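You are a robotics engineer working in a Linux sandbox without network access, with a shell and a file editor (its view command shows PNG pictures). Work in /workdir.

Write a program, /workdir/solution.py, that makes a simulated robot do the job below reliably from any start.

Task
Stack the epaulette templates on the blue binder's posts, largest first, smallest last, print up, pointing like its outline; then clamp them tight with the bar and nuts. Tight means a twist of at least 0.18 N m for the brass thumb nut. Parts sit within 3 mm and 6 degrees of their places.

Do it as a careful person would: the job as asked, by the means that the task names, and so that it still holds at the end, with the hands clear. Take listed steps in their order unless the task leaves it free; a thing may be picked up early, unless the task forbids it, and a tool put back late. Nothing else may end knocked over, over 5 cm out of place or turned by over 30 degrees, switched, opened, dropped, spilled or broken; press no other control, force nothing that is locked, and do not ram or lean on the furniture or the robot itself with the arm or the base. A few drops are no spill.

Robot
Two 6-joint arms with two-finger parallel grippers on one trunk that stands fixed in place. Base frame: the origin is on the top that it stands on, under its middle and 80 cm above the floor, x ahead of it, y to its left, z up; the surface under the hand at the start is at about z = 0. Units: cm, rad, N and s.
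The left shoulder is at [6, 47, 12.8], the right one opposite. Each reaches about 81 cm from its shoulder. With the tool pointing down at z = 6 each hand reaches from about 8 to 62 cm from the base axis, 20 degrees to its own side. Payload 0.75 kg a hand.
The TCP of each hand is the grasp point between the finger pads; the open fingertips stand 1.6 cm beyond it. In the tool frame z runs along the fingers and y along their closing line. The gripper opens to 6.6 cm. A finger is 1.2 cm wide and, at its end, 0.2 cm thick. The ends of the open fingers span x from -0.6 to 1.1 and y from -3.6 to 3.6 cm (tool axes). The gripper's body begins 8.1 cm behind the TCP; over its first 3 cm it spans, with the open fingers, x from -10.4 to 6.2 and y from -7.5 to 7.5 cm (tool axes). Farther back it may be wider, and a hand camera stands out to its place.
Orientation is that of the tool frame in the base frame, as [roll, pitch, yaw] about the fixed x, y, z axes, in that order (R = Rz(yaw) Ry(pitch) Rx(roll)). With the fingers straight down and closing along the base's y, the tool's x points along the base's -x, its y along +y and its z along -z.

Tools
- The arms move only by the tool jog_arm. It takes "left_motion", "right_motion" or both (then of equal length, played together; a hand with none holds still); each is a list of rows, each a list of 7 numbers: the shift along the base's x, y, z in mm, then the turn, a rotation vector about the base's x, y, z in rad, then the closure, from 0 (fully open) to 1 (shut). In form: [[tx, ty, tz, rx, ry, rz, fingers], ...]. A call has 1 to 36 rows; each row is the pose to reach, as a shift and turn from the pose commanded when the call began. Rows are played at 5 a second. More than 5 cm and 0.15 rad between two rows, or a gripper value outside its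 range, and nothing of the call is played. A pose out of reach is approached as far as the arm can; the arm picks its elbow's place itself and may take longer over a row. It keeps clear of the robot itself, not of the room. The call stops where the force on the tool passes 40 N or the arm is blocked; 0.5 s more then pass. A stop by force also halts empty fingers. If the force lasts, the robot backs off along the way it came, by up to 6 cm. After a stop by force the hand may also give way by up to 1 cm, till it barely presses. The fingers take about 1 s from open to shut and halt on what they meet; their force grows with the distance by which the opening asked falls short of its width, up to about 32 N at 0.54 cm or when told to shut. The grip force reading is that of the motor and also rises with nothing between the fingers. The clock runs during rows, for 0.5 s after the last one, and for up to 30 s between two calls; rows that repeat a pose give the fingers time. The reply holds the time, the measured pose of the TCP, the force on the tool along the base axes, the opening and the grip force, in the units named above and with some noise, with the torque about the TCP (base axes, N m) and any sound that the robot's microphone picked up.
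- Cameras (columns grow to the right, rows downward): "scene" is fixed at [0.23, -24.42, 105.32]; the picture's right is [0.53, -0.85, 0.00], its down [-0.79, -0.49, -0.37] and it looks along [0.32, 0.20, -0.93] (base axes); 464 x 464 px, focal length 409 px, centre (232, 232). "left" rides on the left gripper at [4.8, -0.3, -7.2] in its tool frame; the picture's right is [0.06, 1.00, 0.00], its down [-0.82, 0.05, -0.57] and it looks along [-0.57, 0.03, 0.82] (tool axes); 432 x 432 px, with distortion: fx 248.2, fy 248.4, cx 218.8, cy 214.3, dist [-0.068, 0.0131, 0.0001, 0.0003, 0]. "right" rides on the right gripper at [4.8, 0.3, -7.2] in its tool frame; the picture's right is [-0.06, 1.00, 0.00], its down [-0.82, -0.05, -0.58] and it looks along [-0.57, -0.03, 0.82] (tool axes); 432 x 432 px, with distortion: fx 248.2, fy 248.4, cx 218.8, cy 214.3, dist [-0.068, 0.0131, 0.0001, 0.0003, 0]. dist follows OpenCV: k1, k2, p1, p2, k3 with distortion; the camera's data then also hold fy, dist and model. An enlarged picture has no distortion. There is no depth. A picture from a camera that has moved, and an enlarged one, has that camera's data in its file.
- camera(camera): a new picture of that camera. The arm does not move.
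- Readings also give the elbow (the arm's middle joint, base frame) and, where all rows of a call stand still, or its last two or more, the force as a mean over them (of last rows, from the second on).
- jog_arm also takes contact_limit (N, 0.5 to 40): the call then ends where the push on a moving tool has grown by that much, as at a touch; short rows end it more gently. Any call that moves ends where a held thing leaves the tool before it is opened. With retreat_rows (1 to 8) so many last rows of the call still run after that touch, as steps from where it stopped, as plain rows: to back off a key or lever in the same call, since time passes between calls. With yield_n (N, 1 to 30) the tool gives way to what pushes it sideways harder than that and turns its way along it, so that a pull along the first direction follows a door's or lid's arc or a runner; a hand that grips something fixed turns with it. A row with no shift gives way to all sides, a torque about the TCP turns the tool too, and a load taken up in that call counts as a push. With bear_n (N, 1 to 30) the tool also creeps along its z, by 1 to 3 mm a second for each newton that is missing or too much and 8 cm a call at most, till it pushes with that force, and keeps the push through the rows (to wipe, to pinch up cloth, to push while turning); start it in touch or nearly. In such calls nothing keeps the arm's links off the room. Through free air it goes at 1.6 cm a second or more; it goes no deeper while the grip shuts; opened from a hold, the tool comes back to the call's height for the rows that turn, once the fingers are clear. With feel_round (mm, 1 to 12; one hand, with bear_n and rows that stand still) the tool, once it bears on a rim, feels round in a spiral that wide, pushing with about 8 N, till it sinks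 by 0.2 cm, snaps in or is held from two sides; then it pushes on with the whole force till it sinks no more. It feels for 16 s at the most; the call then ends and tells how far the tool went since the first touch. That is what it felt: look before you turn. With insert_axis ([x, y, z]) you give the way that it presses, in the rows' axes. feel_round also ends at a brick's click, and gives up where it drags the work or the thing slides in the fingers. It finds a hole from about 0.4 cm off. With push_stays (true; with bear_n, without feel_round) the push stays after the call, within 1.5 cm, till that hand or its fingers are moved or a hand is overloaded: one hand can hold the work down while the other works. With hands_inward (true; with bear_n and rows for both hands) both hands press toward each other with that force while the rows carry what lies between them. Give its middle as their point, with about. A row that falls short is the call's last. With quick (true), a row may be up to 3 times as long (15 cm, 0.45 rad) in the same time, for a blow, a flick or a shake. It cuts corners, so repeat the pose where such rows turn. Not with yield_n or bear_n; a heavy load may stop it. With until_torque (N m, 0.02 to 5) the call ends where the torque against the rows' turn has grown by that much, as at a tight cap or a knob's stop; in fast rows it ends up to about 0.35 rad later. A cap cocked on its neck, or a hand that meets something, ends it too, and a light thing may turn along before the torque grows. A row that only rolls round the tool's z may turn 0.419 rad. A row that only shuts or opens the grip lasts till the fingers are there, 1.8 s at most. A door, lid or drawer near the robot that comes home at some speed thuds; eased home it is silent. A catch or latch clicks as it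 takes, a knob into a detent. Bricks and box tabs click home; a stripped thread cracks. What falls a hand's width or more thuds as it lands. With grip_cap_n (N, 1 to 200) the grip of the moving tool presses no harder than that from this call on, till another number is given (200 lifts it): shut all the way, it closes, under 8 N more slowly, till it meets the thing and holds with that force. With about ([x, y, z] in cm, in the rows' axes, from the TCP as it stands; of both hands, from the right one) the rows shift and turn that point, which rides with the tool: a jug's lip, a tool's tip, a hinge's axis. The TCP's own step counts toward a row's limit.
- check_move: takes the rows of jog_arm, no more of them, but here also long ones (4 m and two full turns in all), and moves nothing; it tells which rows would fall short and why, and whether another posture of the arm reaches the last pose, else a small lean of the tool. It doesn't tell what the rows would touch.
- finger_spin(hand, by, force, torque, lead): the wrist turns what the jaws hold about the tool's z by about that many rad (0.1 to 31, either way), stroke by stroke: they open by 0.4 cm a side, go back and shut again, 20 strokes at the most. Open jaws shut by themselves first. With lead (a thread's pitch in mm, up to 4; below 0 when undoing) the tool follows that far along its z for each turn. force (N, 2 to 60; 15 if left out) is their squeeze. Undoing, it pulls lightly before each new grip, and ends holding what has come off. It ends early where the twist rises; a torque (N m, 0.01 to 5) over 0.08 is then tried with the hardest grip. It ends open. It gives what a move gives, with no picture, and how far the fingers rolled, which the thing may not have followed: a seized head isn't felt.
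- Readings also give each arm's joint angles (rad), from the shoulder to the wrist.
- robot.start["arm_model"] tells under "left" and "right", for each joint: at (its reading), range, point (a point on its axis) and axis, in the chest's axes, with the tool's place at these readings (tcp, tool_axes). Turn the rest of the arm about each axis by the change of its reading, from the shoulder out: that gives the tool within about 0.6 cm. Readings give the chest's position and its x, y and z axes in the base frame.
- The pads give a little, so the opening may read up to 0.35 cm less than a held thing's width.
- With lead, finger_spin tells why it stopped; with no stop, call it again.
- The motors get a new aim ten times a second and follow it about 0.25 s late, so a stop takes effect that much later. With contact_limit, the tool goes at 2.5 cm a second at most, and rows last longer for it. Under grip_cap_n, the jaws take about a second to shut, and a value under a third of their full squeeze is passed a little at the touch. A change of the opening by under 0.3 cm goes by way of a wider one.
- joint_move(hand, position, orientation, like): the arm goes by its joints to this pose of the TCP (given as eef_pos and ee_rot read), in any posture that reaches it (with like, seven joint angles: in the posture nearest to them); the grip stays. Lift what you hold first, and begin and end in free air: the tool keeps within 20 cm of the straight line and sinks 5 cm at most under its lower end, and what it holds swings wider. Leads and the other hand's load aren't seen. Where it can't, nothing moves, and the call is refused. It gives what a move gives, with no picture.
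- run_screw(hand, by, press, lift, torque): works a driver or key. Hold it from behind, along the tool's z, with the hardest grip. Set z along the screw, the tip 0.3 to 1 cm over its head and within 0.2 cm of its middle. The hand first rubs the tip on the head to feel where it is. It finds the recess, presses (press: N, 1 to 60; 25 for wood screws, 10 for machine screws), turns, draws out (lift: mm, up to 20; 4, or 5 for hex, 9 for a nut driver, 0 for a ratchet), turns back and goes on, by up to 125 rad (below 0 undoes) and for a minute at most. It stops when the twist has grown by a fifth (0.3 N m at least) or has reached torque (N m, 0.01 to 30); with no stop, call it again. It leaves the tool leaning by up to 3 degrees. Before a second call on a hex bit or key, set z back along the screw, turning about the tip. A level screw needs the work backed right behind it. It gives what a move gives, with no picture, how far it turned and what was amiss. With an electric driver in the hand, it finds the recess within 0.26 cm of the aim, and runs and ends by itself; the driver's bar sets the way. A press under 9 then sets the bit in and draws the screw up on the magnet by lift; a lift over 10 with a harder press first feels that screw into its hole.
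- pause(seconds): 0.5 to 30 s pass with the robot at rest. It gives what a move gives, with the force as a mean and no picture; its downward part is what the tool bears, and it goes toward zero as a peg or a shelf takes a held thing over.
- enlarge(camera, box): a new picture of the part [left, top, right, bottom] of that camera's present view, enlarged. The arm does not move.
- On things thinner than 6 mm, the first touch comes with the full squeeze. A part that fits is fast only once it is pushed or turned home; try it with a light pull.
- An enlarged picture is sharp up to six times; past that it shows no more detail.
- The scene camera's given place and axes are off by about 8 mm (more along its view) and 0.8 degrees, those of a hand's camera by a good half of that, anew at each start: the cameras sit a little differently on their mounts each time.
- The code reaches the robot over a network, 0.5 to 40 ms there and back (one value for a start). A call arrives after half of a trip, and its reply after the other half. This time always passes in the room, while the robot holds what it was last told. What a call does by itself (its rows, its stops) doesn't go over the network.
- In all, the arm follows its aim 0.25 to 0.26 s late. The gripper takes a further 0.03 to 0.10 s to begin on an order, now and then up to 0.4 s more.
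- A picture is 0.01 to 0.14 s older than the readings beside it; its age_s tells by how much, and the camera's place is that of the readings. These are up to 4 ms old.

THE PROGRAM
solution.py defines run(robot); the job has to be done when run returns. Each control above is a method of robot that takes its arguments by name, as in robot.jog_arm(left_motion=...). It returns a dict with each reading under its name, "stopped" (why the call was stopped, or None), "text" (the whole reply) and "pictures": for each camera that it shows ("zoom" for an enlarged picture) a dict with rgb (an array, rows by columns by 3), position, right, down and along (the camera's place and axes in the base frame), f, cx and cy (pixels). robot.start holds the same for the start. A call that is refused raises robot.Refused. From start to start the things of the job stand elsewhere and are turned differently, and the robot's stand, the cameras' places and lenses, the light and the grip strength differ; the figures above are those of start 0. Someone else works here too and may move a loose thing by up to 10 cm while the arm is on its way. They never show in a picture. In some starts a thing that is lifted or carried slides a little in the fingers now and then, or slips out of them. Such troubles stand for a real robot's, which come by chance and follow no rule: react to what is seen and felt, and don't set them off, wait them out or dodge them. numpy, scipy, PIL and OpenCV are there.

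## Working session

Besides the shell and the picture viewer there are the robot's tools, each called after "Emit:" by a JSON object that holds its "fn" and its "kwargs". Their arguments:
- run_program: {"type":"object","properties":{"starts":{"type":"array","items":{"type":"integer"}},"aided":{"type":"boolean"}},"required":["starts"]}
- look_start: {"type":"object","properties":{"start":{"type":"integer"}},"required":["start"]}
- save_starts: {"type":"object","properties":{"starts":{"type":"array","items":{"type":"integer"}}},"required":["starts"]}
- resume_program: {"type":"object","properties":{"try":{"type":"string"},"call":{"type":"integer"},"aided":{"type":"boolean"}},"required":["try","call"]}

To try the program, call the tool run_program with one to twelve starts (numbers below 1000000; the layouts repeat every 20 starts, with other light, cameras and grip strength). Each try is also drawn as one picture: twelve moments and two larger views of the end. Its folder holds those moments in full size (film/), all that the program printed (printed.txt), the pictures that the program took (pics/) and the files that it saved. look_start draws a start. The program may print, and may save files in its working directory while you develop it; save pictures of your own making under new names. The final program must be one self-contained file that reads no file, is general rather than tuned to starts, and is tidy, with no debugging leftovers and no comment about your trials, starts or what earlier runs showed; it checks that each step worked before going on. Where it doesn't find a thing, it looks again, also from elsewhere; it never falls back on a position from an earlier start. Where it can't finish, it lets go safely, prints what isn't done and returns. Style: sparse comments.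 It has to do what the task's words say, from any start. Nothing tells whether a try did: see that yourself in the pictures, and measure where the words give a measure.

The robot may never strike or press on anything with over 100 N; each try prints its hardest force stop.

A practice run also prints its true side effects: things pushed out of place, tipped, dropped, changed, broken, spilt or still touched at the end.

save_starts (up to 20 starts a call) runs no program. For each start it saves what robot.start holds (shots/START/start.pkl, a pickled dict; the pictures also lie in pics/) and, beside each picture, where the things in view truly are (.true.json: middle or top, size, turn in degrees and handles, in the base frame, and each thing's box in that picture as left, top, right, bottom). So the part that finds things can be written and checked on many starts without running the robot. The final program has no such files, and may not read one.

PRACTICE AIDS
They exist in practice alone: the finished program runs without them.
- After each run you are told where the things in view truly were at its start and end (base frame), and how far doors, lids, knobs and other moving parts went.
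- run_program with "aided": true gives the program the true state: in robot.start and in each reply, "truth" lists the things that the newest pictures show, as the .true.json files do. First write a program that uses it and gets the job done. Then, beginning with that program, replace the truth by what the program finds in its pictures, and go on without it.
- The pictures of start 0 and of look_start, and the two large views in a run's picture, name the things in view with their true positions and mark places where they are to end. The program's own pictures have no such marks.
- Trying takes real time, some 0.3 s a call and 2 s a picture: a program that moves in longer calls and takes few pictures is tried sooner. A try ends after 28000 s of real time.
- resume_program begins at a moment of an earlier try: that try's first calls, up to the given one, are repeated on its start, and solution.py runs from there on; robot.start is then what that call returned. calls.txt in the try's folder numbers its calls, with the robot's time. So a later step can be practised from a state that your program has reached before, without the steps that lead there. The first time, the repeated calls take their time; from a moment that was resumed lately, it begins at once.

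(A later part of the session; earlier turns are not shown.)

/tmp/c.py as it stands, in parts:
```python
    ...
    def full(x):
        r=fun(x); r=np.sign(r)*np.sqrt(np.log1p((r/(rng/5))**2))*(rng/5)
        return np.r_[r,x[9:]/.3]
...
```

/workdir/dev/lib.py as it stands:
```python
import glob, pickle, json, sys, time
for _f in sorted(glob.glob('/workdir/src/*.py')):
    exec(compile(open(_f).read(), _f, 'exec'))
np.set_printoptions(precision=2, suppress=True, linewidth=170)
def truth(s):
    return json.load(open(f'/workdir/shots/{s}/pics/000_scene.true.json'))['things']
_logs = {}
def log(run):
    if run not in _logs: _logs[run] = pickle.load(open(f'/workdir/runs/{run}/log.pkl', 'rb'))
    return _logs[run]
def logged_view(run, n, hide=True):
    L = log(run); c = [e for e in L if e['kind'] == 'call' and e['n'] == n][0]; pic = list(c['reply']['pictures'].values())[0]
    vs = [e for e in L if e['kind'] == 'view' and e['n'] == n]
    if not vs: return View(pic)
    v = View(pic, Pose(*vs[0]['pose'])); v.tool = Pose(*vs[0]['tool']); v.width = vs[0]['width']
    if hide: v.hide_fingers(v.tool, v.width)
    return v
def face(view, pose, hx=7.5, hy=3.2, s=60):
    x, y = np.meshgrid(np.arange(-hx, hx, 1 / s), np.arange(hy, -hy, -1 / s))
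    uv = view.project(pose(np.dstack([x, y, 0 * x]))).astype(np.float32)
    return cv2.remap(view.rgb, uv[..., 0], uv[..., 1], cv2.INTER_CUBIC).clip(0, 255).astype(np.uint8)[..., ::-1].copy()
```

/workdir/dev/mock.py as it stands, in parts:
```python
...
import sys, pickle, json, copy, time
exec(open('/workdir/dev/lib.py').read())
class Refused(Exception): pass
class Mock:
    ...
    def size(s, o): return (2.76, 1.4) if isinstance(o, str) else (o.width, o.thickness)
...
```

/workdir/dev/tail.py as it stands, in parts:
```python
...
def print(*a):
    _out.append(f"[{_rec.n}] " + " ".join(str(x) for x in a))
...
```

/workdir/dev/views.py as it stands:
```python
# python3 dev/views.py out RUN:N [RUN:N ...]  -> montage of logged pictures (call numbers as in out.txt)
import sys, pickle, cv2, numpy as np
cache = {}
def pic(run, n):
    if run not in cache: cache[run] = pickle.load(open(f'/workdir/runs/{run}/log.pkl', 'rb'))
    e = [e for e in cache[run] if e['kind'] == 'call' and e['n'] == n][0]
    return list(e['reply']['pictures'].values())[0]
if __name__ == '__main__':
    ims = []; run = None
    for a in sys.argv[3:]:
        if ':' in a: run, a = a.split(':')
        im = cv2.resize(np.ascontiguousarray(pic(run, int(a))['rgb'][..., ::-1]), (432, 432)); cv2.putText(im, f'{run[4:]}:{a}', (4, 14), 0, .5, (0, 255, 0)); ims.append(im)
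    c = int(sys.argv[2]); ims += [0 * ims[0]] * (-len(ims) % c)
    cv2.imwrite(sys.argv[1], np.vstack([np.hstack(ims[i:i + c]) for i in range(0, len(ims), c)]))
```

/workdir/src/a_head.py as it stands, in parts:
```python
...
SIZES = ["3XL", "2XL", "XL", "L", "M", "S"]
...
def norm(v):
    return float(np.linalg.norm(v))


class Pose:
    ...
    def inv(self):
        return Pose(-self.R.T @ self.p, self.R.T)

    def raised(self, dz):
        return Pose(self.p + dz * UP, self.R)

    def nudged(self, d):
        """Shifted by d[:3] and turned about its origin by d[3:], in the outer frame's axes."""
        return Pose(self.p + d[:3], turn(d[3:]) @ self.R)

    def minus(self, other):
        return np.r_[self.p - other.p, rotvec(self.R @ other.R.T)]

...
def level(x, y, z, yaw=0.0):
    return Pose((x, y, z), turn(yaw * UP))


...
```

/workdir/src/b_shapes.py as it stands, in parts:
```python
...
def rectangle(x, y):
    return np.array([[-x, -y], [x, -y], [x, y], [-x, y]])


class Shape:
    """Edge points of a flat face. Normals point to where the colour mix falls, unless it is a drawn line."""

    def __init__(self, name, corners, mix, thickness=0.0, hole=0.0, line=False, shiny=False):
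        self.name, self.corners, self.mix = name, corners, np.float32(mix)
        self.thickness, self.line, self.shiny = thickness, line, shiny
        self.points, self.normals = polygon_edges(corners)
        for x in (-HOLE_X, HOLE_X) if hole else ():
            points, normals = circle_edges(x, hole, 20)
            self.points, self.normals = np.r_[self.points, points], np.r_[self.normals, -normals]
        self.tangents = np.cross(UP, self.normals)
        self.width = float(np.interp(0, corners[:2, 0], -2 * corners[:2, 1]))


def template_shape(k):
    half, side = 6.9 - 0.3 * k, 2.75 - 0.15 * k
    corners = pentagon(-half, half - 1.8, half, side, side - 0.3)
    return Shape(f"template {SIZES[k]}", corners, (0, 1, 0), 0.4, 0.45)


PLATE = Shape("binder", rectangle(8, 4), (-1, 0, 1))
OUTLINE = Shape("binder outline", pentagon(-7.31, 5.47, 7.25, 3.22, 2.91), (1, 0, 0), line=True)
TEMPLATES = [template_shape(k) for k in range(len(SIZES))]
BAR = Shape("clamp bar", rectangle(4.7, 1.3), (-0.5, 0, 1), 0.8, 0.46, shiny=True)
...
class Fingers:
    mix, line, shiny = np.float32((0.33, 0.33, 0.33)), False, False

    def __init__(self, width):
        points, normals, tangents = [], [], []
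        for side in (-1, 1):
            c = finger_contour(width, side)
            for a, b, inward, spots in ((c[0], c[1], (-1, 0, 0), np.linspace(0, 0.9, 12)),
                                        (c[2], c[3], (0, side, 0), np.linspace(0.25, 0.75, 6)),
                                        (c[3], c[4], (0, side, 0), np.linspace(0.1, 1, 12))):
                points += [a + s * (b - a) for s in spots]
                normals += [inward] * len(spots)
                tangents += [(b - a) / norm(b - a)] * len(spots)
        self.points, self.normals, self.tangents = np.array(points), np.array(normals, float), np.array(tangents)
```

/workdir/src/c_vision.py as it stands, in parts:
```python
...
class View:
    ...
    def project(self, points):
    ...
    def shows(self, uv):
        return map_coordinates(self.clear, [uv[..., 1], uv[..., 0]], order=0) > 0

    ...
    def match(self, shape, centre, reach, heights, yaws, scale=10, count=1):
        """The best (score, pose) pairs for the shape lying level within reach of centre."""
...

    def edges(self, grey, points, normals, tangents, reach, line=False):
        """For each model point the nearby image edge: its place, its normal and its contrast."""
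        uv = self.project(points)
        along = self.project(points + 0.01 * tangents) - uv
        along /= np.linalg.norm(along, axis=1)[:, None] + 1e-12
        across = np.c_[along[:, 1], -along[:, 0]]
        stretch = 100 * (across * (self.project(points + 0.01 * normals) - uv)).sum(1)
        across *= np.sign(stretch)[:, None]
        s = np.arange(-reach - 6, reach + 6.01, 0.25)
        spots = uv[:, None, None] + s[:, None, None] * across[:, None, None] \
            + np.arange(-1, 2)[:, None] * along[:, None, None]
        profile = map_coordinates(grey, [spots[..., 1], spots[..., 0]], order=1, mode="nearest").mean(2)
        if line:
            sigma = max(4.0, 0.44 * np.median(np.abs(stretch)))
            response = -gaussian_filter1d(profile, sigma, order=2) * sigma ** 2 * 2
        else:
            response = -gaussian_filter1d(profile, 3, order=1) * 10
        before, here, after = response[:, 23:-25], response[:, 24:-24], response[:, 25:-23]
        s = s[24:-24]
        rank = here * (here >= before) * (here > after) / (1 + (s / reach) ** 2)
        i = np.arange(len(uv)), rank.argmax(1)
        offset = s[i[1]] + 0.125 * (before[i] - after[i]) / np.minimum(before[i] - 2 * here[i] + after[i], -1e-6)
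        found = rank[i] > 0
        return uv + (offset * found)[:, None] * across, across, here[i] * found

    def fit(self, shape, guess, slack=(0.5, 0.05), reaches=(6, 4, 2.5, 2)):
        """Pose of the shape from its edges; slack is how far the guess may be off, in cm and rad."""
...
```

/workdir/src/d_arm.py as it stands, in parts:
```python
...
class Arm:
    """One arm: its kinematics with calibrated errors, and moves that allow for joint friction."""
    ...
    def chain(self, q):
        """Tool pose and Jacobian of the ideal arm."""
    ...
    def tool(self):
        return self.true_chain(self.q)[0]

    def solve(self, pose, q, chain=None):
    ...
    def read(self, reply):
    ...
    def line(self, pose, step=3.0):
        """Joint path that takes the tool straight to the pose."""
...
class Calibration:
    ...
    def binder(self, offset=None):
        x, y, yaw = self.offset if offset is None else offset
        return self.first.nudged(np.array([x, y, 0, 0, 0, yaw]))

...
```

View /tmp/m.png

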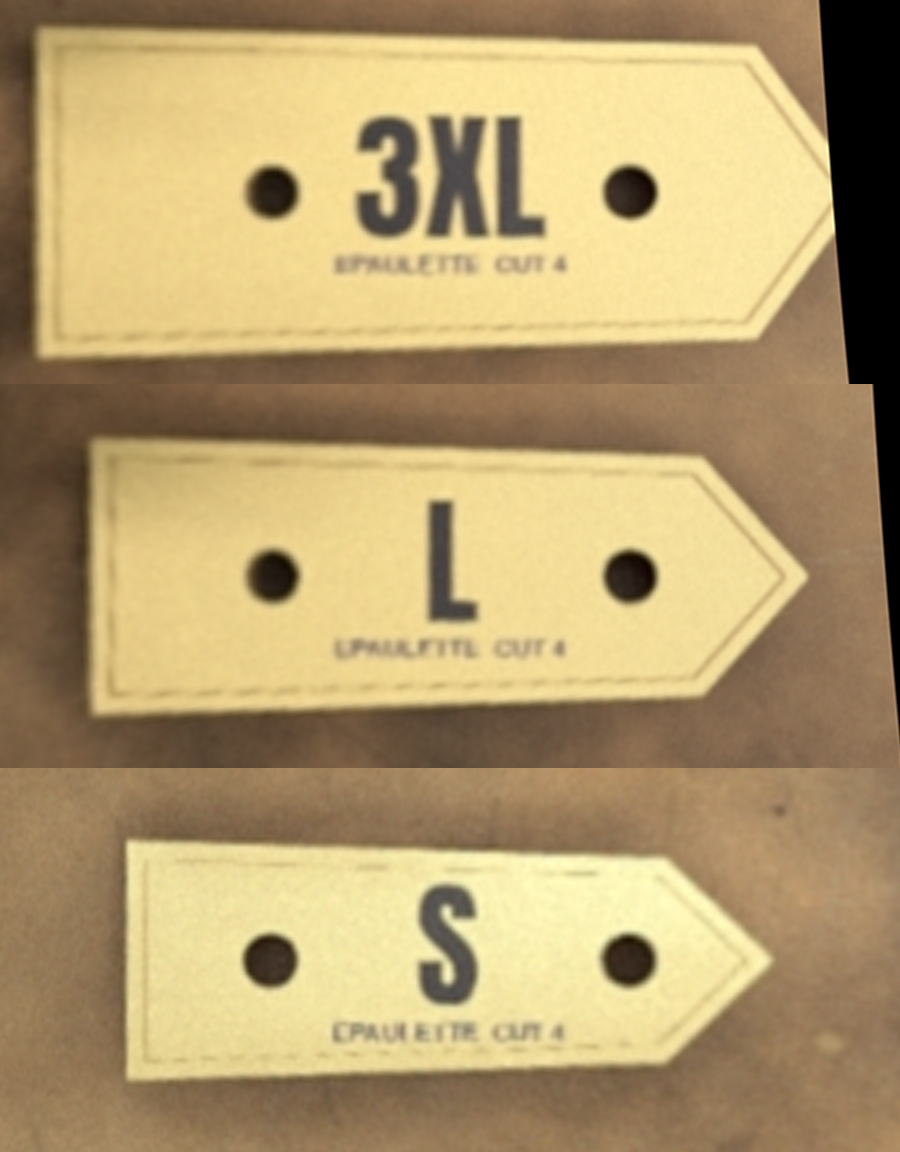

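```bash
cd /workdir && python3 - <<'E'
p='src/b_shapes.py'
s=open(p).read()
s=s.replace('''class Shape:
    """Edge points of a flat face. Normals point to where the colour mix falls, unless it is a drawn line."""

    def __init__(self, name, corners, mix, thickness=0.0, hole=0.0, line=False, shiny=False):''','''def inset(corners, by):
    d = np.roll(corners, -1, 0) - corners
    inward = np.c_[-d[:, 1], d[:, 0]] / np.linalg.norm(d, axis=1)[:, None]
    before = np.roll(inward, 1, 0)
    return corners + by * (inward + before) / (1 + (inward * before).sum(1))[:, None]


class Shape:
    """Edge points of a flat face. The colour mix falls along the normals, or peaks on a line that wide."""

    def __init__(self, name, corners, mix, thickness=0.0, hole=0.0, line=0.0, shiny=False):''')
s=s.replace('''    return Shape(f"template {SIZES[k]}", corners, (0, 1, 0), 0.4, 0.45)
''','''    shape = Shape(f"template {SIZES[k]}", corners, (0, 1, 0), 0.4, 0.45)
    shape.border = Shape("printed border", inset(corners, 0.305), (-0.6, -0.6, 0), line=0.04)
    return shape
''').replace("(1, 0, 0), line=True)","(1, 0, 0), line=0.22)").replace("0.33)), False, False","0.33)), 0.0, False")
open(p,'w').write(s)
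p='src/c_vision.py'
s=open(p).read()
s=s.replace("reach, line=False):","reach, line):")
s=s.replace('''            sigma = max(4.0, 0.44 * np.median(np.abs(stretch)))
            response = -gaussian_filter1d(profile, sigma, order=2) * sigma ** 2 * 2
''','''            sigma = max(3.5, 2 * line * np.median(np.abs(stretch)))
            smooth, side = gaussian_filter1d(profile, sigma), int(2.6 * sigma)
            ridge = smooth - np.maximum(np.roll(smooth, side, 1), np.roll(smooth, -side, 1))
            response = 2 * np.minimum(-gaussian_filter1d(profile, sigma, order=2) * sigma ** 2, ridge)
''')
open(p,'w').write(s)
E
cat > /tmp/a.py <<'E'
exec(open('/workdir/dev/lib.py').read())
import re
ims=[]
for run in ['009_start1','009_start14','009_start3']:
  for l in open(f'/workdir/runs/{run}/out.txt'):
    m=re.match(r'\[(\d+)\] (template (\S+)|clamp bar) ',l)
    if m: sh=TEMPLATES[SIZES.index(m[3])] if m[3] else BAR; hold=None
    m=re.match(r'\[(\d+)\]\s+sight (.*?) \S+ (\S+) \S+ \[(.*?)\] \[(.*?)\]',l)
    if m: place=level(*map(float,m[4].split()),np.radians(float(m[5].split()[0])))
    m=re.match(r'\[(\d+)\]\s+errors .*\] \[(.*?)\] (\S+)',l)
    if m: binder=level(*map(float,m[2].split()),np.radians(float(m[3])))
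    m=re.match(r'\[(\d+)\]\s+(held|placed)',l)
    if m and sh is not BAR:
        v=logged_view(run,int(m[1]))
        if m[2]=='placed': g=binder.raised(.4*(TEMPLATES.index(sh)+1)); f=v.fit(sh.border,g,(.3,.03),(4,2.5,2))
        else:
            g=binder.raised(4.8+.4+(1 if hold is None else -.9)) if hold is None else v.tool@hold
            f=v.fit(sh.border,g,(.6,.1),(16,10,6,4,2.5,2)); hold=v.tool.inv()@f.pose
        print(run[4:],m[1],sh.name[9:],m[2],f"{f.support:.2f} {f.seen:.2f}",(f.pose.minus(g)*np.repeat([10,57.3],3)).round(1),(np.sqrt(np.diag(f.covariance))*np.repeat([10,57.3],3)).round(2))
E
python3 /tmp/a.py; python3 dev/views.py /tmp/m.png 3 009_start1:186 193 200; grep -A12 "clamp bar [0-9]" runs/009_start1/out.txt | tail -12 | cut -c1-120
```

```text
start1 30 3XL held 1.00 0.80 [ 1.4  0.6 -3.2  0.1  0.2  0.1] [0.04 0.21 0.09 0.17 0.34 0.04]
start1 37 3XL held 1.00 0.80 [-0.  -0.  -0.   0.1 -0.   0. ] [0.04 0.21 0.09 0.17 0.35 0.04]
start1 43 3XL placed 0.99 1.00 [-0.3  1.1 -0.3 -0.6  0.3 -0.1] [0.05 0.16 0.2  0.38 0.66 0.06]
start1 65 2XL held 1.00 0.76 [-0.4  1.7 -4.8  0.3  0.2  0.1] [0.07 0.29 0.15 0.21 0.7  0.05]
start1 72 2XL held 0.99 0.76 [ 0.   0.1  0.1 -0.1  0.  -0. ] [0.07 0.28 0.15 0.21 0.7  0.05]
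start1 78 2XL placed 0.99 1.00 [-0.3 -0.8 -0.5  0.5 -0.3  0.1] [0.07 0.13 0.14 0.34 0.79 0.07]
start1 91 XL held 0.69 0.78 [ 0.9 -2.1 -1.1  6.4  1.5  1.2] [0.13 0.5  0.3  0.34 1.28 0.17]
start1 98 XL held 0.63 0.78 [-0.  -0.4  0.5  0.9  0.9  0.3] [0.13 0.53 0.33 0.32 1.3  0.19]
start1 103 XL placed 1.00 1.00 [-0.   0.  -0.6  0.5 -0.  -0. ] [0.06 0.14 0.15 0.39 0.86 0.07]
start1 116 L held 1.00 0.89 [-0.1 -0.3 -2.6 -0.  -0.2  0.4] [0.04 0.14 0.11 0.23 0.51 0.06]
start1 123 L held 1.00 0.89 [-0. -0.  0.  0.  0.  0.] [0.04 0.14 0.11 0.23 0.51 0.06]
start1 128 L placed 0.99 1.00 [ 1.   0.6  0.1 -0.6  0.   0.2] [0.05 0.17 0.27 0.52 0.94 0.08]
start1 140 M held 1.00 0.92 [ 0.9  1.1 -2.6 -0.1  0.5  0.7] [0.04 0.13 0.13 0.27 0.56 0.06]
start1 147 M held 1.00 0.91 [ 0.   0.   0.  -0.1 -0.  -0. ] [0.04 0.13 0.13 0.27 0.55 0.06]
start1 152 M placed 1.00 1.00 [ 1.3  0.6  0.2 -0.5  0.2  0.1] [0.05 0.15 0.27 0.5  0.82 0.08]
start1 166 S held 0.90 1.00 [ 1.4 -0.1 -2.4 -0.3 -0.3  0. ] [0.05 0.1  0.09 0.26 0.74 0.06]
start1 173 S held 0.66 0.96 [-0.3 -2.7  3.2  8.2  5.9  1.6] [0.11 0.14 0.24 0.42 1.5  0.24]
start1 178 S placed 0.77 1.00 [ 0.2 -0.1 -0.8 -0.3 -0.2  0.1] [0.07 0.16 0.22 0.63 1.22 0.1 ]
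start14 32 3XL held 1.00 0.91 [ 0.9  1.3 -2.  -0.  -0.3 -0.1] [0.04 0.1  0.09 0.14 0.35 0.04]
start14 39 3XL held 1.00 0.91 [ 0.  -0.  -0.   0.3  0.  -0. ] [0.04 0.1  0.09 0.14 0.34 0.04]
start14 45 3XL placed 0.99 1.00 [-0.4  1.  -0.2 -0.4  0.2  0. ] [0.06 0.15 0.25 0.4  0.73 0.07]
start14 72 2XL held 1.00 1.00 [-2.2  2.4 -6.  -0.   0.4 -0.1] [0.04 0.14 0.08 0.21 0.32 0.04]
start14 79 2XL held 1.00 1.00 [ 0. -0. -0.  0.  0.  0.] [0.04 0.14 0.08 0.21 0.31 0.04]
start14 85 2XL placed 0.99 1.00 [-0.5  0.4 -0.5  0.6  0.2  0.2] [0.05 0.22 0.18 0.5  0.65 0.07]
start14 101 XL held 1.00 0.96 [ 2.3 -1.3 -5.3 -0.4  0.4 -2.2] [0.04 0.16 0.1  0.25 0.35 0.05]
start14 108 XL held 0.96 0.97 [-0.  -0.1 -0.1  0.2 -0.  -0. ] [0.04 0.17 0.11 0.28 0.35 0.05]
start14 113 XL placed 0.98 1.00 [-0.7 -0.3 -0.1 -0.1  0.3  0.2] [0.06 0.23 0.22 0.56 0.74 0.08]
start14 126 L held 1.00 0.97 [-0.8 -0.7 -1.9 -0.2  0.2  0.3] [0.04 0.1  0.13 0.23 0.57 0.05]
start14 133 L held 1.00 0.97 [-0.  0.  0. -0.  0. -0.] [0.04 0.1  0.13 0.22 0.56 0.05]
start14 138 L placed 0.98 1.00 [-0.5 -0.3  0.5 -0.7 -0.3 -0.4] [0.05 0.11 0.29 0.42 0.88 0.08]
start14 150 M held 1.00 0.97 [-0.1  0.1 -0.8 -0.2 -0.3 -0.7] [0.04 0.11 0.15 0.27 0.54 0.06]
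start14 157 M held 1.00 0.97 [ 0.  -0.  -0.   0.   0.1 -0. ] [0.04 0.11 0.15 0.27 0.55 0.06]
start14 162 M placed 1.00 1.00 [ 0.2  0.5 -0.  -0.   0.2 -1.1] [0.05 0.14 0.31 0.51 0.83 0.08]
start14 178 S held 0.56 0.91 [ 0.6  1.3  6.7  0.   0.3 -0.5] [0.25 0.3  0.3  0.55 5.35 0.09]
start3 32 3XL held 1.00 0.87 [-1.6 -0.  -1.  -0.3  0.5  0.5] [0.04 0.1  0.09 0.15 0.38 0.04]
start3 39 3XL held 1.00 0.87 [ 0.   0.   0.  -0.1  0.  -0. ] [0.04 0.1  0.09 0.15 0.38 0.05]
start3 45 3XL placed 0.99 1.00 [ 0.3  0.5  0.1 -0.2 -0.3 -0.7] [0.05 0.14 0.22 0.36 0.64 0.06]
start3 69 2XL held 0.71 1.00 [ 1.5  3.9 -1.9 -0.5 -1.8 -0.7] [0.2  0.3  0.26 0.23 2.5  0.06]
[188]   at grasp [-2.3  3.6 -2.7  0.7  0.1  0. ]
[189]   width 2.48 2.6
[193]   held 0.55 0.86 [ 2.1  1.5  4.6 -6.9 -0.9 -0.5] sd [0.05 0.08 0.23 0.33 1.09 0.15]
[194]   gap 0.6 [-0.3 -0.9 -0.3 -0.1 -0.2 -0.1] [-2.6  3.5 -0.8]
[195]   gap 0.3 [-1.4 -0.3 -2.3 -0.   0.4 -0.2] [ 0.3  0.8 -0.1]
[196]   gap 0.1 [-0.2  0.2 -1.8  0.2  0.  -0. ] [-0.2  1.4 -0.2]
[198]   gap -0.3 [-0.7  0.1 -0.2 -0.   0.5  0. ] [-0.1  0.8 -0.1]
[199]   gap -0.8 [-0.   0.5 -2.5  0.   0.1 -0. ] [0.1 0.3 2.1]
[200]   held 0.81 0.86 [ 0.5 -1.2 -5.   8.2  0.3  0.6] sd [0.05 0.08 0.17 0.34 0.94 0.15]
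[200]   holes [-3.    0.01 -1.12  2.93  0.07 -1.97]
[201]   gap -1.6 [-0.5  0.3 -4.4 -0.1  0.3  0. ] [ 2.3 -3.1  0. ]
[202]   gap -2.3 [-0.6  0.5  0.1  0.  -0.1  0.1] [ 0.3 -0.8  0.6]Traceback (most recent call last):
  File "/workdir/dev/views.py", line 12, in <module>
    im = cv2.resize(np.ascontiguousarray(pic(run, int(a))['rgb'][..., ::-1]), (432, 432)); cv2.putText(im, f'{run[4:]}:{a}', (4, 14), 0, .5, (0, 255, 0)); ims.append(im)
                                         ~~~^^^^^^^^^^^^^
  File "/workdir/dev/views.py", line 7, in pic
    return list(e['reply']['pictures'].values())[0]
           ~~~~~~~~~~~~~~~~~~~~~~~~~~~~~~~~~~~~~^^^
IndexError: list index out of range
```

View /tmp/m.png

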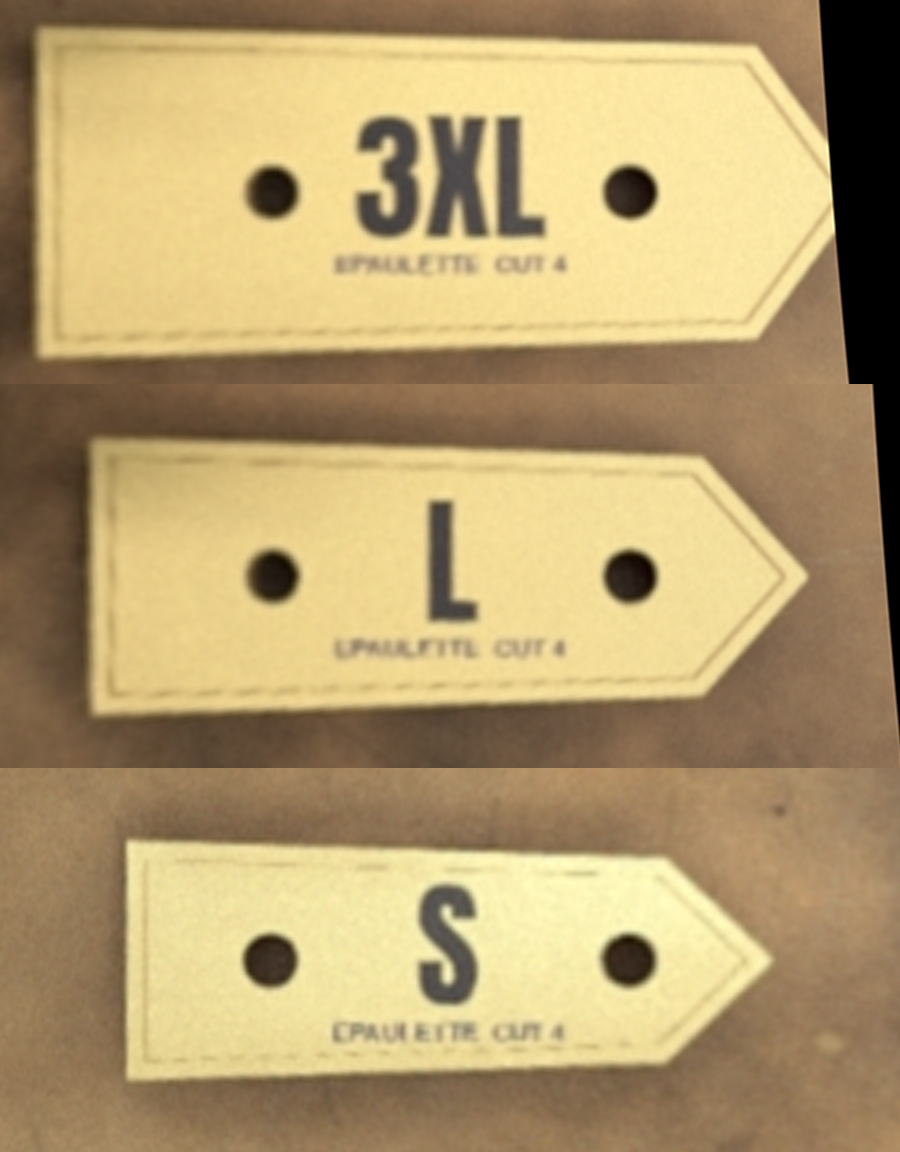

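```bash
cd /workdir && grep -A4 "clamp bar [0-9]" runs/009_start1/out.txt | tail -5 | cut -c1-120; python3 dev/views.py /tmp/m.png 3 009_start1:183 193 200; python3 - <<'E'
exec(open('/workdir/dev/lib.py').read())
for e in log('009_start1'):
    if e['kind']=='call' and 182<=e['n']<=189 and e['name']=='jog_arm':
        r=e['reply']; s='left' if 'left_motion' in e['args'] else 'right'
        print(e['n'],s,len(e['args'][s+'_motion']),np.array(e['args'][s+'_motion'][-1]),r[s+'_eef_pos'],r[s+'_force'],r[s+'_joint angles'],r['stopped'])
E
```

```text
[184]   sight clamp bar 0.77 0.99 1.00 [24.12  4.24  2.41] [-90.1   1.7]
[188]   at grasp [-2.3  3.6 -2.7  0.7  0.1  0. ]
[189]   width 2.48 2.6
[193]   held 0.55 0.86 [ 2.1  1.5  4.6 -6.9 -0.9 -0.5] sd [0.05 0.08 0.23 0.33 1.09 0.15]
[194]   gap 0.6 [-0.3 -0.9 -0.3 -0.1 -0.2 -0.1] [-2.6  3.5 -0.8]
183 left 5 [  4.73  10.54 -57.23  -0.01   0.01  -0.01   0.38] [23.93, 4.67, 4.67] [-0.3, -0.7, 1.6] [1.145, 0.379, 0.0, 1.682, 0.073, 0.939, 2.632] None
185 left 3 [-2.34 -3.74 -8.12 -0.   -0.    0.    0.38] [24.02, 4.51, 3.89] [1.3, -0.3, 1.2] [1.145, 0.393, 0.0, 1.688, 0.073, 0.913, 2.641] None
186 left 3 [ 1.8  -6.8   0.11 -0.01 -0.01 -0.02  0.38] [24.04, 4.26, 3.44] [-0.7, 2.3, -0.5] [1.148, 0.407, 0.0, 1.681, 0.066, 0.906, 2.641] None
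187 left 3 [-0.04  8.07  3.59  0.01  0.01  0.01  0.38] [23.8, 4.51, 3.25] [0.5, -3.3, -1.3] [1.148, 0.407, 0.0, 1.688, 0.075, 0.911, 2.634] None
188 left 3 [ 5.28 -8.35  8.23 -0.03 -0.02  0.01  0.38] [24.17, 4.04, 3.72] [0.6, 0.2, -0.7] [1.145, 0.405, 0.0, 1.674, 0.075, 0.906, 2.634] None
189 left 2 [0. 0. 0. 0. 0. 0. 1.] [24.2, 4.02, 3.76] [0.6, -0.1, 0.0] [1.145, 0.405, 0.0, 1.674, 0.073, 0.906, 2.634] NoneTraceback (most recent call last):
  File "/workdir/dev/views.py", line 12, in <module>
    im = cv2.resize(np.ascontiguousarray(pic(run, int(a))['rgb'][..., ::-1]), (432, 432)); cv2.putText(im, f'{run[4:]}:{a}', (4, 14), 0, .5, (0, 255, 0)); ims.append(im)
                                         ~~~^^^^^^^^^^^^^
  File "/workdir/dev/views.py", line 7, in pic
    return list(e['reply']['pictures'].values())[0]
           ~~~~~~~~~~~~~~~~~~~~~~~~~~~~~~~~~~~~~^^^
IndexError: list index out of range
```

View /tmp/m.png

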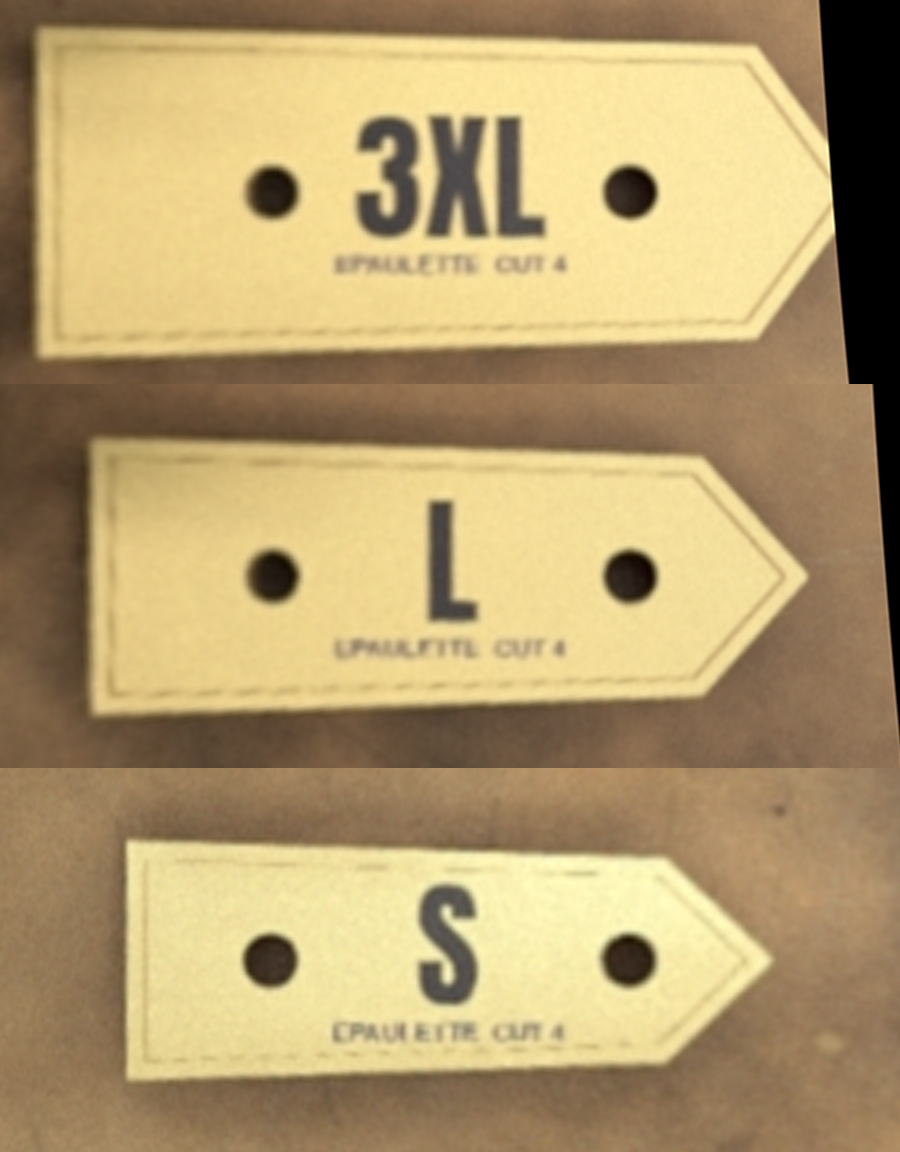

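```bash
cd /workdir && sed -i "s/e = \[e for e in cache\[run\] if e\['kind'\] == 'call' and e\['n'\] == n\]\[0\]/e = [e for e in cache[run] if e['kind'] == 'call' and e['n'] >= n and e['name'] in ('camera', 'enlarge')][0]/" dev/views.py && python3 dev/views.py /tmp/m2.png 3 009_start1:183 193 200
cat >> dev/lib.py <<'E'
def joint_history(run, side):
    class R: start = [e for e in log(run) if e['kind'] == 'start'][0]['reply']
    a = Arm(R, side); cmd = a.chain(a.q)[0]; qc = a.q.copy(); out = []
    for e in log(run):
        if e['kind'] == 'call' and side + '_motion' in e['args']:
            rows = np.array(e['args'][side + '_motion']); q0 = a.q.copy(); qc0 = qc.copy(); Q = []
            for r in rows:
                qc = a.solve(cmd.nudged(np.r_[r[:3] / 10, r[3:6]]), qc, a.chain); Q.append(qc)
            cmd = cmd.nudged(np.r_[r[:3] / 10, r[3:6]]); a.read(e['reply'])
            out.append(dict(n=e['n'], q0=q0, q=a.q.copy(), c0=qc0, c=qc.copy(), C=np.array(Q), J=a.chain(a.q)[1], f=a.force))
            if e['reply']['stopped']: cmd = a.chain(a.q)[0]; qc = a.q.copy()
    return out
E
cat > /tmp/a.py <<'E'
exec(open('/workdir/dev/lib.py').read())
import matplotlib; matplotlib.use('Agg'); import matplotlib.pyplot as plt
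fig,ax=plt.subplots(3,6,figsize=(18,9))
for r,(run,side) in enumerate([('009_start1','left'),('009_start1','right'),('009_start14','right')]):
    H=joint_history(run,side)[3:]
    for j in range(6):
        dq=np.array([h['q'][j]-h['q0'][j] for h in H])*1000; lag=np.array([h['c'][j]-h['q'][j] for h in H])*1000
        ax[r,j].scatter(np.arcsinh(dq/3),lag,c=[h['J'][2,1] for h in H],s=10); ax[r,j].grid(); ax[r,j].set_title(f'{run} {side} j{j}')
plt.tight_layout(); plt.savefig('/tmp/m.png',dpi=80)
E
python3 /tmp/a.py
```

```text
Traceback (most recent call last):
  File "/tmp/a.py", line 2, in <module>
    import matplotlib; matplotlib.use('Agg'); import matplotlib.pyplot as plt
    ^^^^^^^^^^^^^^^^^
ModuleNotFoundError: No module named 'matplotlib'
```

```bash
cd /workdir && cat >> dev/lib.py <<'E'
def scatter(x, y, title='', size=(260, 240), c=None):
    im = np.full((size[1], size[0], 3), 255, np.uint8); x = np.asarray(x, float); y = np.asarray(y, float)
    x0, x1, y0, y1 = x.min(), x.max() + 1e-9, y.min(), y.max() + 1e-9
    X = lambda v: int(8 + (v - x0) / (x1 - x0) * (size[0] - 16)); Y = lambda v: int(size[1] - 14 - (v - y0) / (y1 - y0) * (size[1] - 34))
    cv2.line(im, (X(0), 0), (X(0), size[1]), (200, 200, 200)); cv2.line(im, (0, Y(0)), (size[0], Y(0)), (200, 200, 200))
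    for i, (a, b) in enumerate(zip(x, y)):
        t = 0 if c is None else (c[i] - min(c)) / (max(c) - min(c) + 1e-9); cv2.circle(im, (X(a), Y(b)), 2, (int(255 * (1 - t)), 0, int(255 * t)), -1)
    cv2.putText(im, f'{title} y {y0:.1f}..{y1:.1f}', (2, 12), 0, .42, (0, 0, 0)); cv2.putText(im, f'x {x0:.1f}..{x1:.1f}', (2, size[1] - 2), 0, .4, (0, 0, 0)); cv2.rectangle(im, (0, 0), size, (0, 0, 0)); return im
E
cat > /tmp/a.py <<'E'
exec(open('/workdir/dev/lib.py').read())
rows=[]
for r,(run,side) in enumerate([('009_start1','left'),('009_start1','right'),('009_start14','right')]):
    H=joint_history(run,side)[3:]; row=[]
    for j in range(6):
        dq=np.array([h['q'][j]-h['q0'][j] for h in H])*1000; lag=np.array([h['c'][j]-h['q'][j] for h in H])*1000
        row.append(scatter(np.arcsinh(dq/3),lag,f'{run[9:]} {side} j{j}',(230,240),[h['J'][2,1] for h in H]))
    rows.append(np.hstack(row))
cv2.imwrite('/tmp/m.png',np.vstack(rows))
E
python3 /tmp/a.py
```

```text
(no output)
```

View /tmp/m.png

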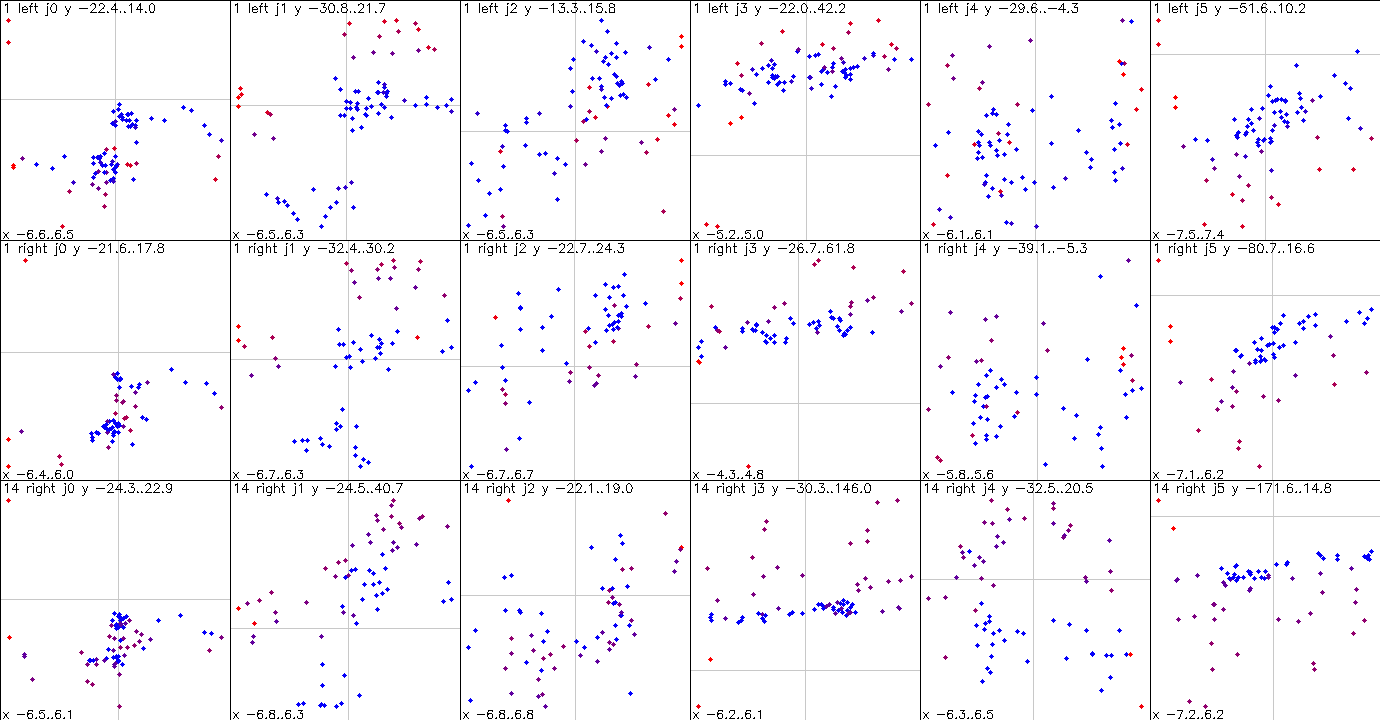

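View /tmp/m2.png

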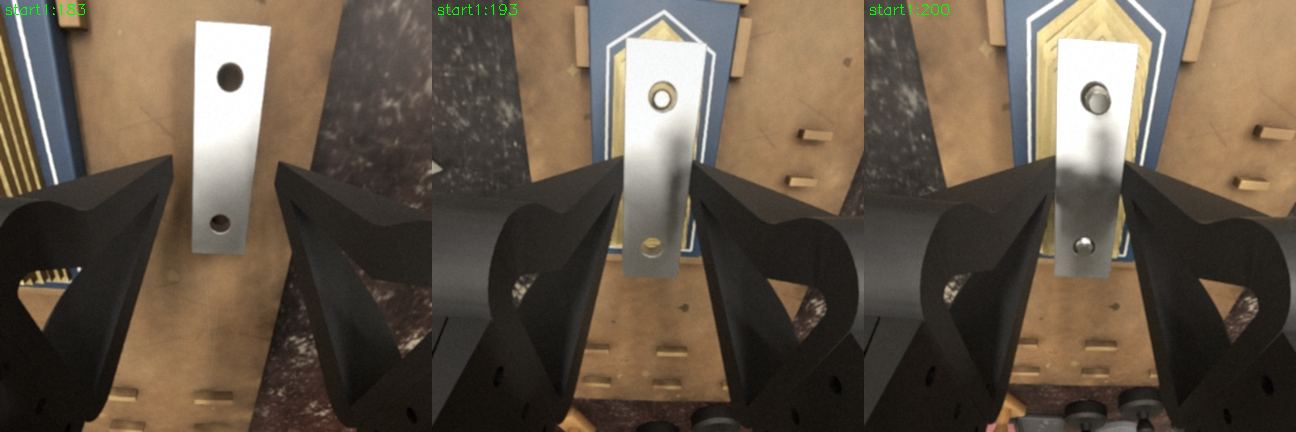

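```bash
cd /workdir && cat > /tmp/a.py <<'E'
exec(open('/workdir/dev/lib.py').read())
for run,side,lo,hi in [('009_start1','left',182,188),('009_start1','left',28,40),('009_start1','right',89,100),('009_start3','right',57,64)]:
    H=[h for h in joint_history(run,side) if lo<=h['n']<=hi]; r=H[0]
    print(run,side,'  per joint: dc/dq/lag(rel)')
    for h in H[1:]:
        print(h['n'],' | '.join(f"{(h['c'][j]-h['c0'][j])*1e3:6.1f}{(h['q'][j]-h['q0'][j])*1e3:6.1f}{(h['c'][j]-h['q'][j]-r['c'][j]+r['q'][j])*1e3:6.1f}" for j in range(5)))
E
python3 /tmp/a.py
```

```text
009_start1 left   per joint: dc/dq/lag(rel)
185   10.8  -0.0  10.8 |   18.4  14.4   4.0 |    0.7   6.6  -5.9 |   -6.3   0.6  -6.9 |  -22.8 -26.8   4.0
186    3.7   4.7   9.7 |   11.2  13.4   1.8 |  -17.1  -5.2 -17.8 |   -2.5  -7.9  -1.5 |  -10.9  -9.6   2.7
187  -10.0  -0.4   0.2 |  -22.1   0.9 -21.1 |   21.9   4.7  -0.5 |    7.7   8.2  -2.0 |   10.3   8.2   4.8
188    0.1  -3.2   3.6 |   -2.8  -1.5 -22.5 |  -22.1 -13.3  -9.3 |   -7.7   0.7 -10.3 |  -10.8  -5.2  -0.8
009_start1 left   per joint: dc/dq/lag(rel)
29   -0.1  -0.1   0.1 |  -26.5  -1.9 -24.6 |   44.0  28.4  15.6 |    9.6   4.5   5.0 |  -40.8 -38.9  -1.8
31    2.2   0.7   1.6 |   -4.6  -3.3 -25.9 |   17.8  16.4  16.9 |    1.8   3.4   3.5 |  -20.8 -17.2  -5.4
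32    1.6   1.1   2.1 |   23.1  -0.3  -2.5 |    0.6   8.3   9.3 |   -7.5  -6.3   2.2 |   -8.5 -13.1  -0.8
33    0.2   2.5  -0.2 |    3.9   2.0  -0.5 |  -12.5  -4.0   0.7 |    7.9   1.3   8.8 |    4.0   3.1   0.0
35   -9.5  -2.7  -7.0 |    5.8   1.7   3.5 |   29.0  18.4  11.3 |    4.5   9.0   4.3 |  -20.1 -20.3   0.2
36    9.9   2.1   0.9 |    9.8  13.7  -0.4 |  -13.5  -2.0  -0.2 |   -7.0  -7.3   4.7 |  -13.9 -12.3  -1.4
38   -9.7  -3.4  -5.4 |   13.1   9.4   3.3 |   41.2  31.7   9.3 |    9.7  11.6   2.8 |  -33.5 -36.4   1.4
39   10.0   4.5   0.1 |   14.7  15.6   2.4 |   17.7  14.5  12.5 |   -6.0  -9.0   5.8 |  -31.4 -31.1   1.1
40  -10.0  -4.3  -5.6 |   16.1  13.8   4.7 |   15.8  12.7  15.5 |   10.8  11.8   4.7 |  -31.3 -25.4  -4.8
009_start1 right   per joint: dc/dq/lag(rel)
90  -15.1  -6.1  -9.0 |  -30.1   1.3 -31.5 |   57.8  33.1  24.6 |   20.4   8.6  11.9 |  -49.9 -41.2  -8.7
92   -3.2  -4.8  -7.4 |   -2.7  -7.7 -26.5 |    3.1  12.4  15.3 |    9.8  13.1   8.6 |    0.6 -10.0   2.0
93   10.1  -0.1   2.8 |   22.3   0.5  -4.7 |  -12.7  -1.6   4.3 |   -8.1  -1.7   2.2 |    0.1  -0.1   2.1
94    2.9   4.4   1.3 |    5.9  -0.8   2.0 |   27.5  18.0  13.8 |   -1.4  -8.8   9.6 |  -14.7 -13.2   0.6
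96  -10.0  -0.7  -8.0 |    9.6  17.1  -5.4 |  -12.6 -11.4  12.6 |    9.1   5.6  13.1 |  -11.3   1.5 -12.1
97   -0.9  -2.0  -6.9 |  -18.8  -1.5 -22.7 |   33.0  23.6  21.9 |    3.5   7.3   9.3 |  -18.3 -22.6  -7.9
99   10.8   2.6   1.4 |   25.7   2.4   0.5 |   33.6  38.1  17.4 |   -8.1  -8.8  10.1 |  -42.6 -45.1  -5.4
100    0.1   0.3   1.2 |   13.1   9.9   3.7 |   26.1  28.3  15.2 |   10.7   8.2  12.6 |  -37.3 -42.0  -0.7
009_start3 right   per joint: dc/dq/lag(rel)
59   57.8  49.6   8.3 |  116.9 125.8  -8.8 |   41.7  34.6   7.1 |  -24.3 -44.7  20.4 |  -88.3 -83.7  -4.6
61    0.0   1.0   7.2 |   17.9  15.3  -6.2 |   11.1  13.9   4.3 |   96.0  80.6  35.8 |  -32.3 -31.7  -5.1
62   -0.1   1.0   6.2 |   12.6  13.8  -7.4 |    3.6   2.5   5.4 |   27.7  -2.7  66.3 |  -13.2 -17.2  -1.1
63   -7.8  -0.4  -1.2 |  -21.2  -6.2 -22.5 |  -22.2  -0.1 -16.8 |   18.8  39.3  45.8 |   10.3  -2.7  11.8
64   -1.0   1.5  -3.7 |   21.4   5.1  -6.1 |   -1.4  -3.7 -14.5 |  -23.9 -25.8  47.7 |    5.4   8.3   8.8
```

```bash
cd /workdir && cat > /tmp/a.py <<'E'
exec(open('/workdir/dev/lib.py').read())
ims=[]
for run,s in [('009_start3',3),('009_start14',14),('009_start1',1),('004_start0',0)]:
    nuts=[t['centre'] for t in truth(s) if 'nut' in t['name']] if s else []
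    if s==3: nuts=[[38.2,20.6,1.6],[15.9,23.8,1.6]]
    c=[]
    if not s: continue
    for e in log(run):
        if e['kind']=='call' and e['name'] in('camera','enlarge'):
            v=logged_view(run,e['n'])
            for p in nuts:
                uv=v.project(np.array([p])); d=norm(v.pose.p-p); r=v.focal[0]/d*2.4
                if v.shows(uv)[0] and r<uv[0,0]<v.rgb.shape[1]-r and r<uv[0,1]<v.rgb.shape[0]-r: c.append((r,e['n'],uv[0],v,e['name']))
    c.sort(key=lambda x:-x[0]); hand=[x for x in c if x[4]=='camera']; z=[x for x in c if x[4]=='enlarge']
    for r,n,uv,v,_ in hand[:12:2][:6]+z[:1]+z[-1:]:
        M=np.array([[80/r,0,80-uv[0]*80/r],[0,80/r,80-uv[1]*80/r]]); im=cv2.warpAffine(v.rgb,M,(160,160),flags=cv2.INTER_CUBIC).clip(0,255).astype(np.uint8)[...,::-1].copy()
        cv2.putText(im,f'{s}:{n}',(2,12),0,.4,(0,255,0)); ims.append(im)
    ims+=[0*ims[0]]*(-len(ims)%8)
cv2.imwrite('/tmp/m.png',np.vstack([np.hstack(ims[i:i+8]) for i in range(0,len(ims),8)]))
E
python3 /tmp/a.py; ls runs/004_start0/pics | grep png | tr '\n' ' '
```

```text
000_left.png 000_right.png 000_scene.png 002_left.png 004_left.png 005_zoom.png 009_left.png 010_zoom.png 012_left.png 015_left.png 016_zoom.png 018_left.png 020_left.png 023_left.png 025_left.png 027_left.png 029_left.png 031_left.png 034_left.png 036_left.png 038_left.png 040_left.png 042_left.png 044_left.png 046_left.png 049_left.png 051_left.png 053_left.png 055_left.png 057_left.png 060_left.png 062_left.png 064_left.png 066_left.png 068_left.png 152_left.png 154_left.png 156_left.png 159_left.png 161_left.png 165_right.png 167_right.png 170_right.png 172_right.png 175_right.png 177_right.png 179_right.png 181_right.png 183_right.png 264_right.png 266_right.png 268_right.png 270_right.png 
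```

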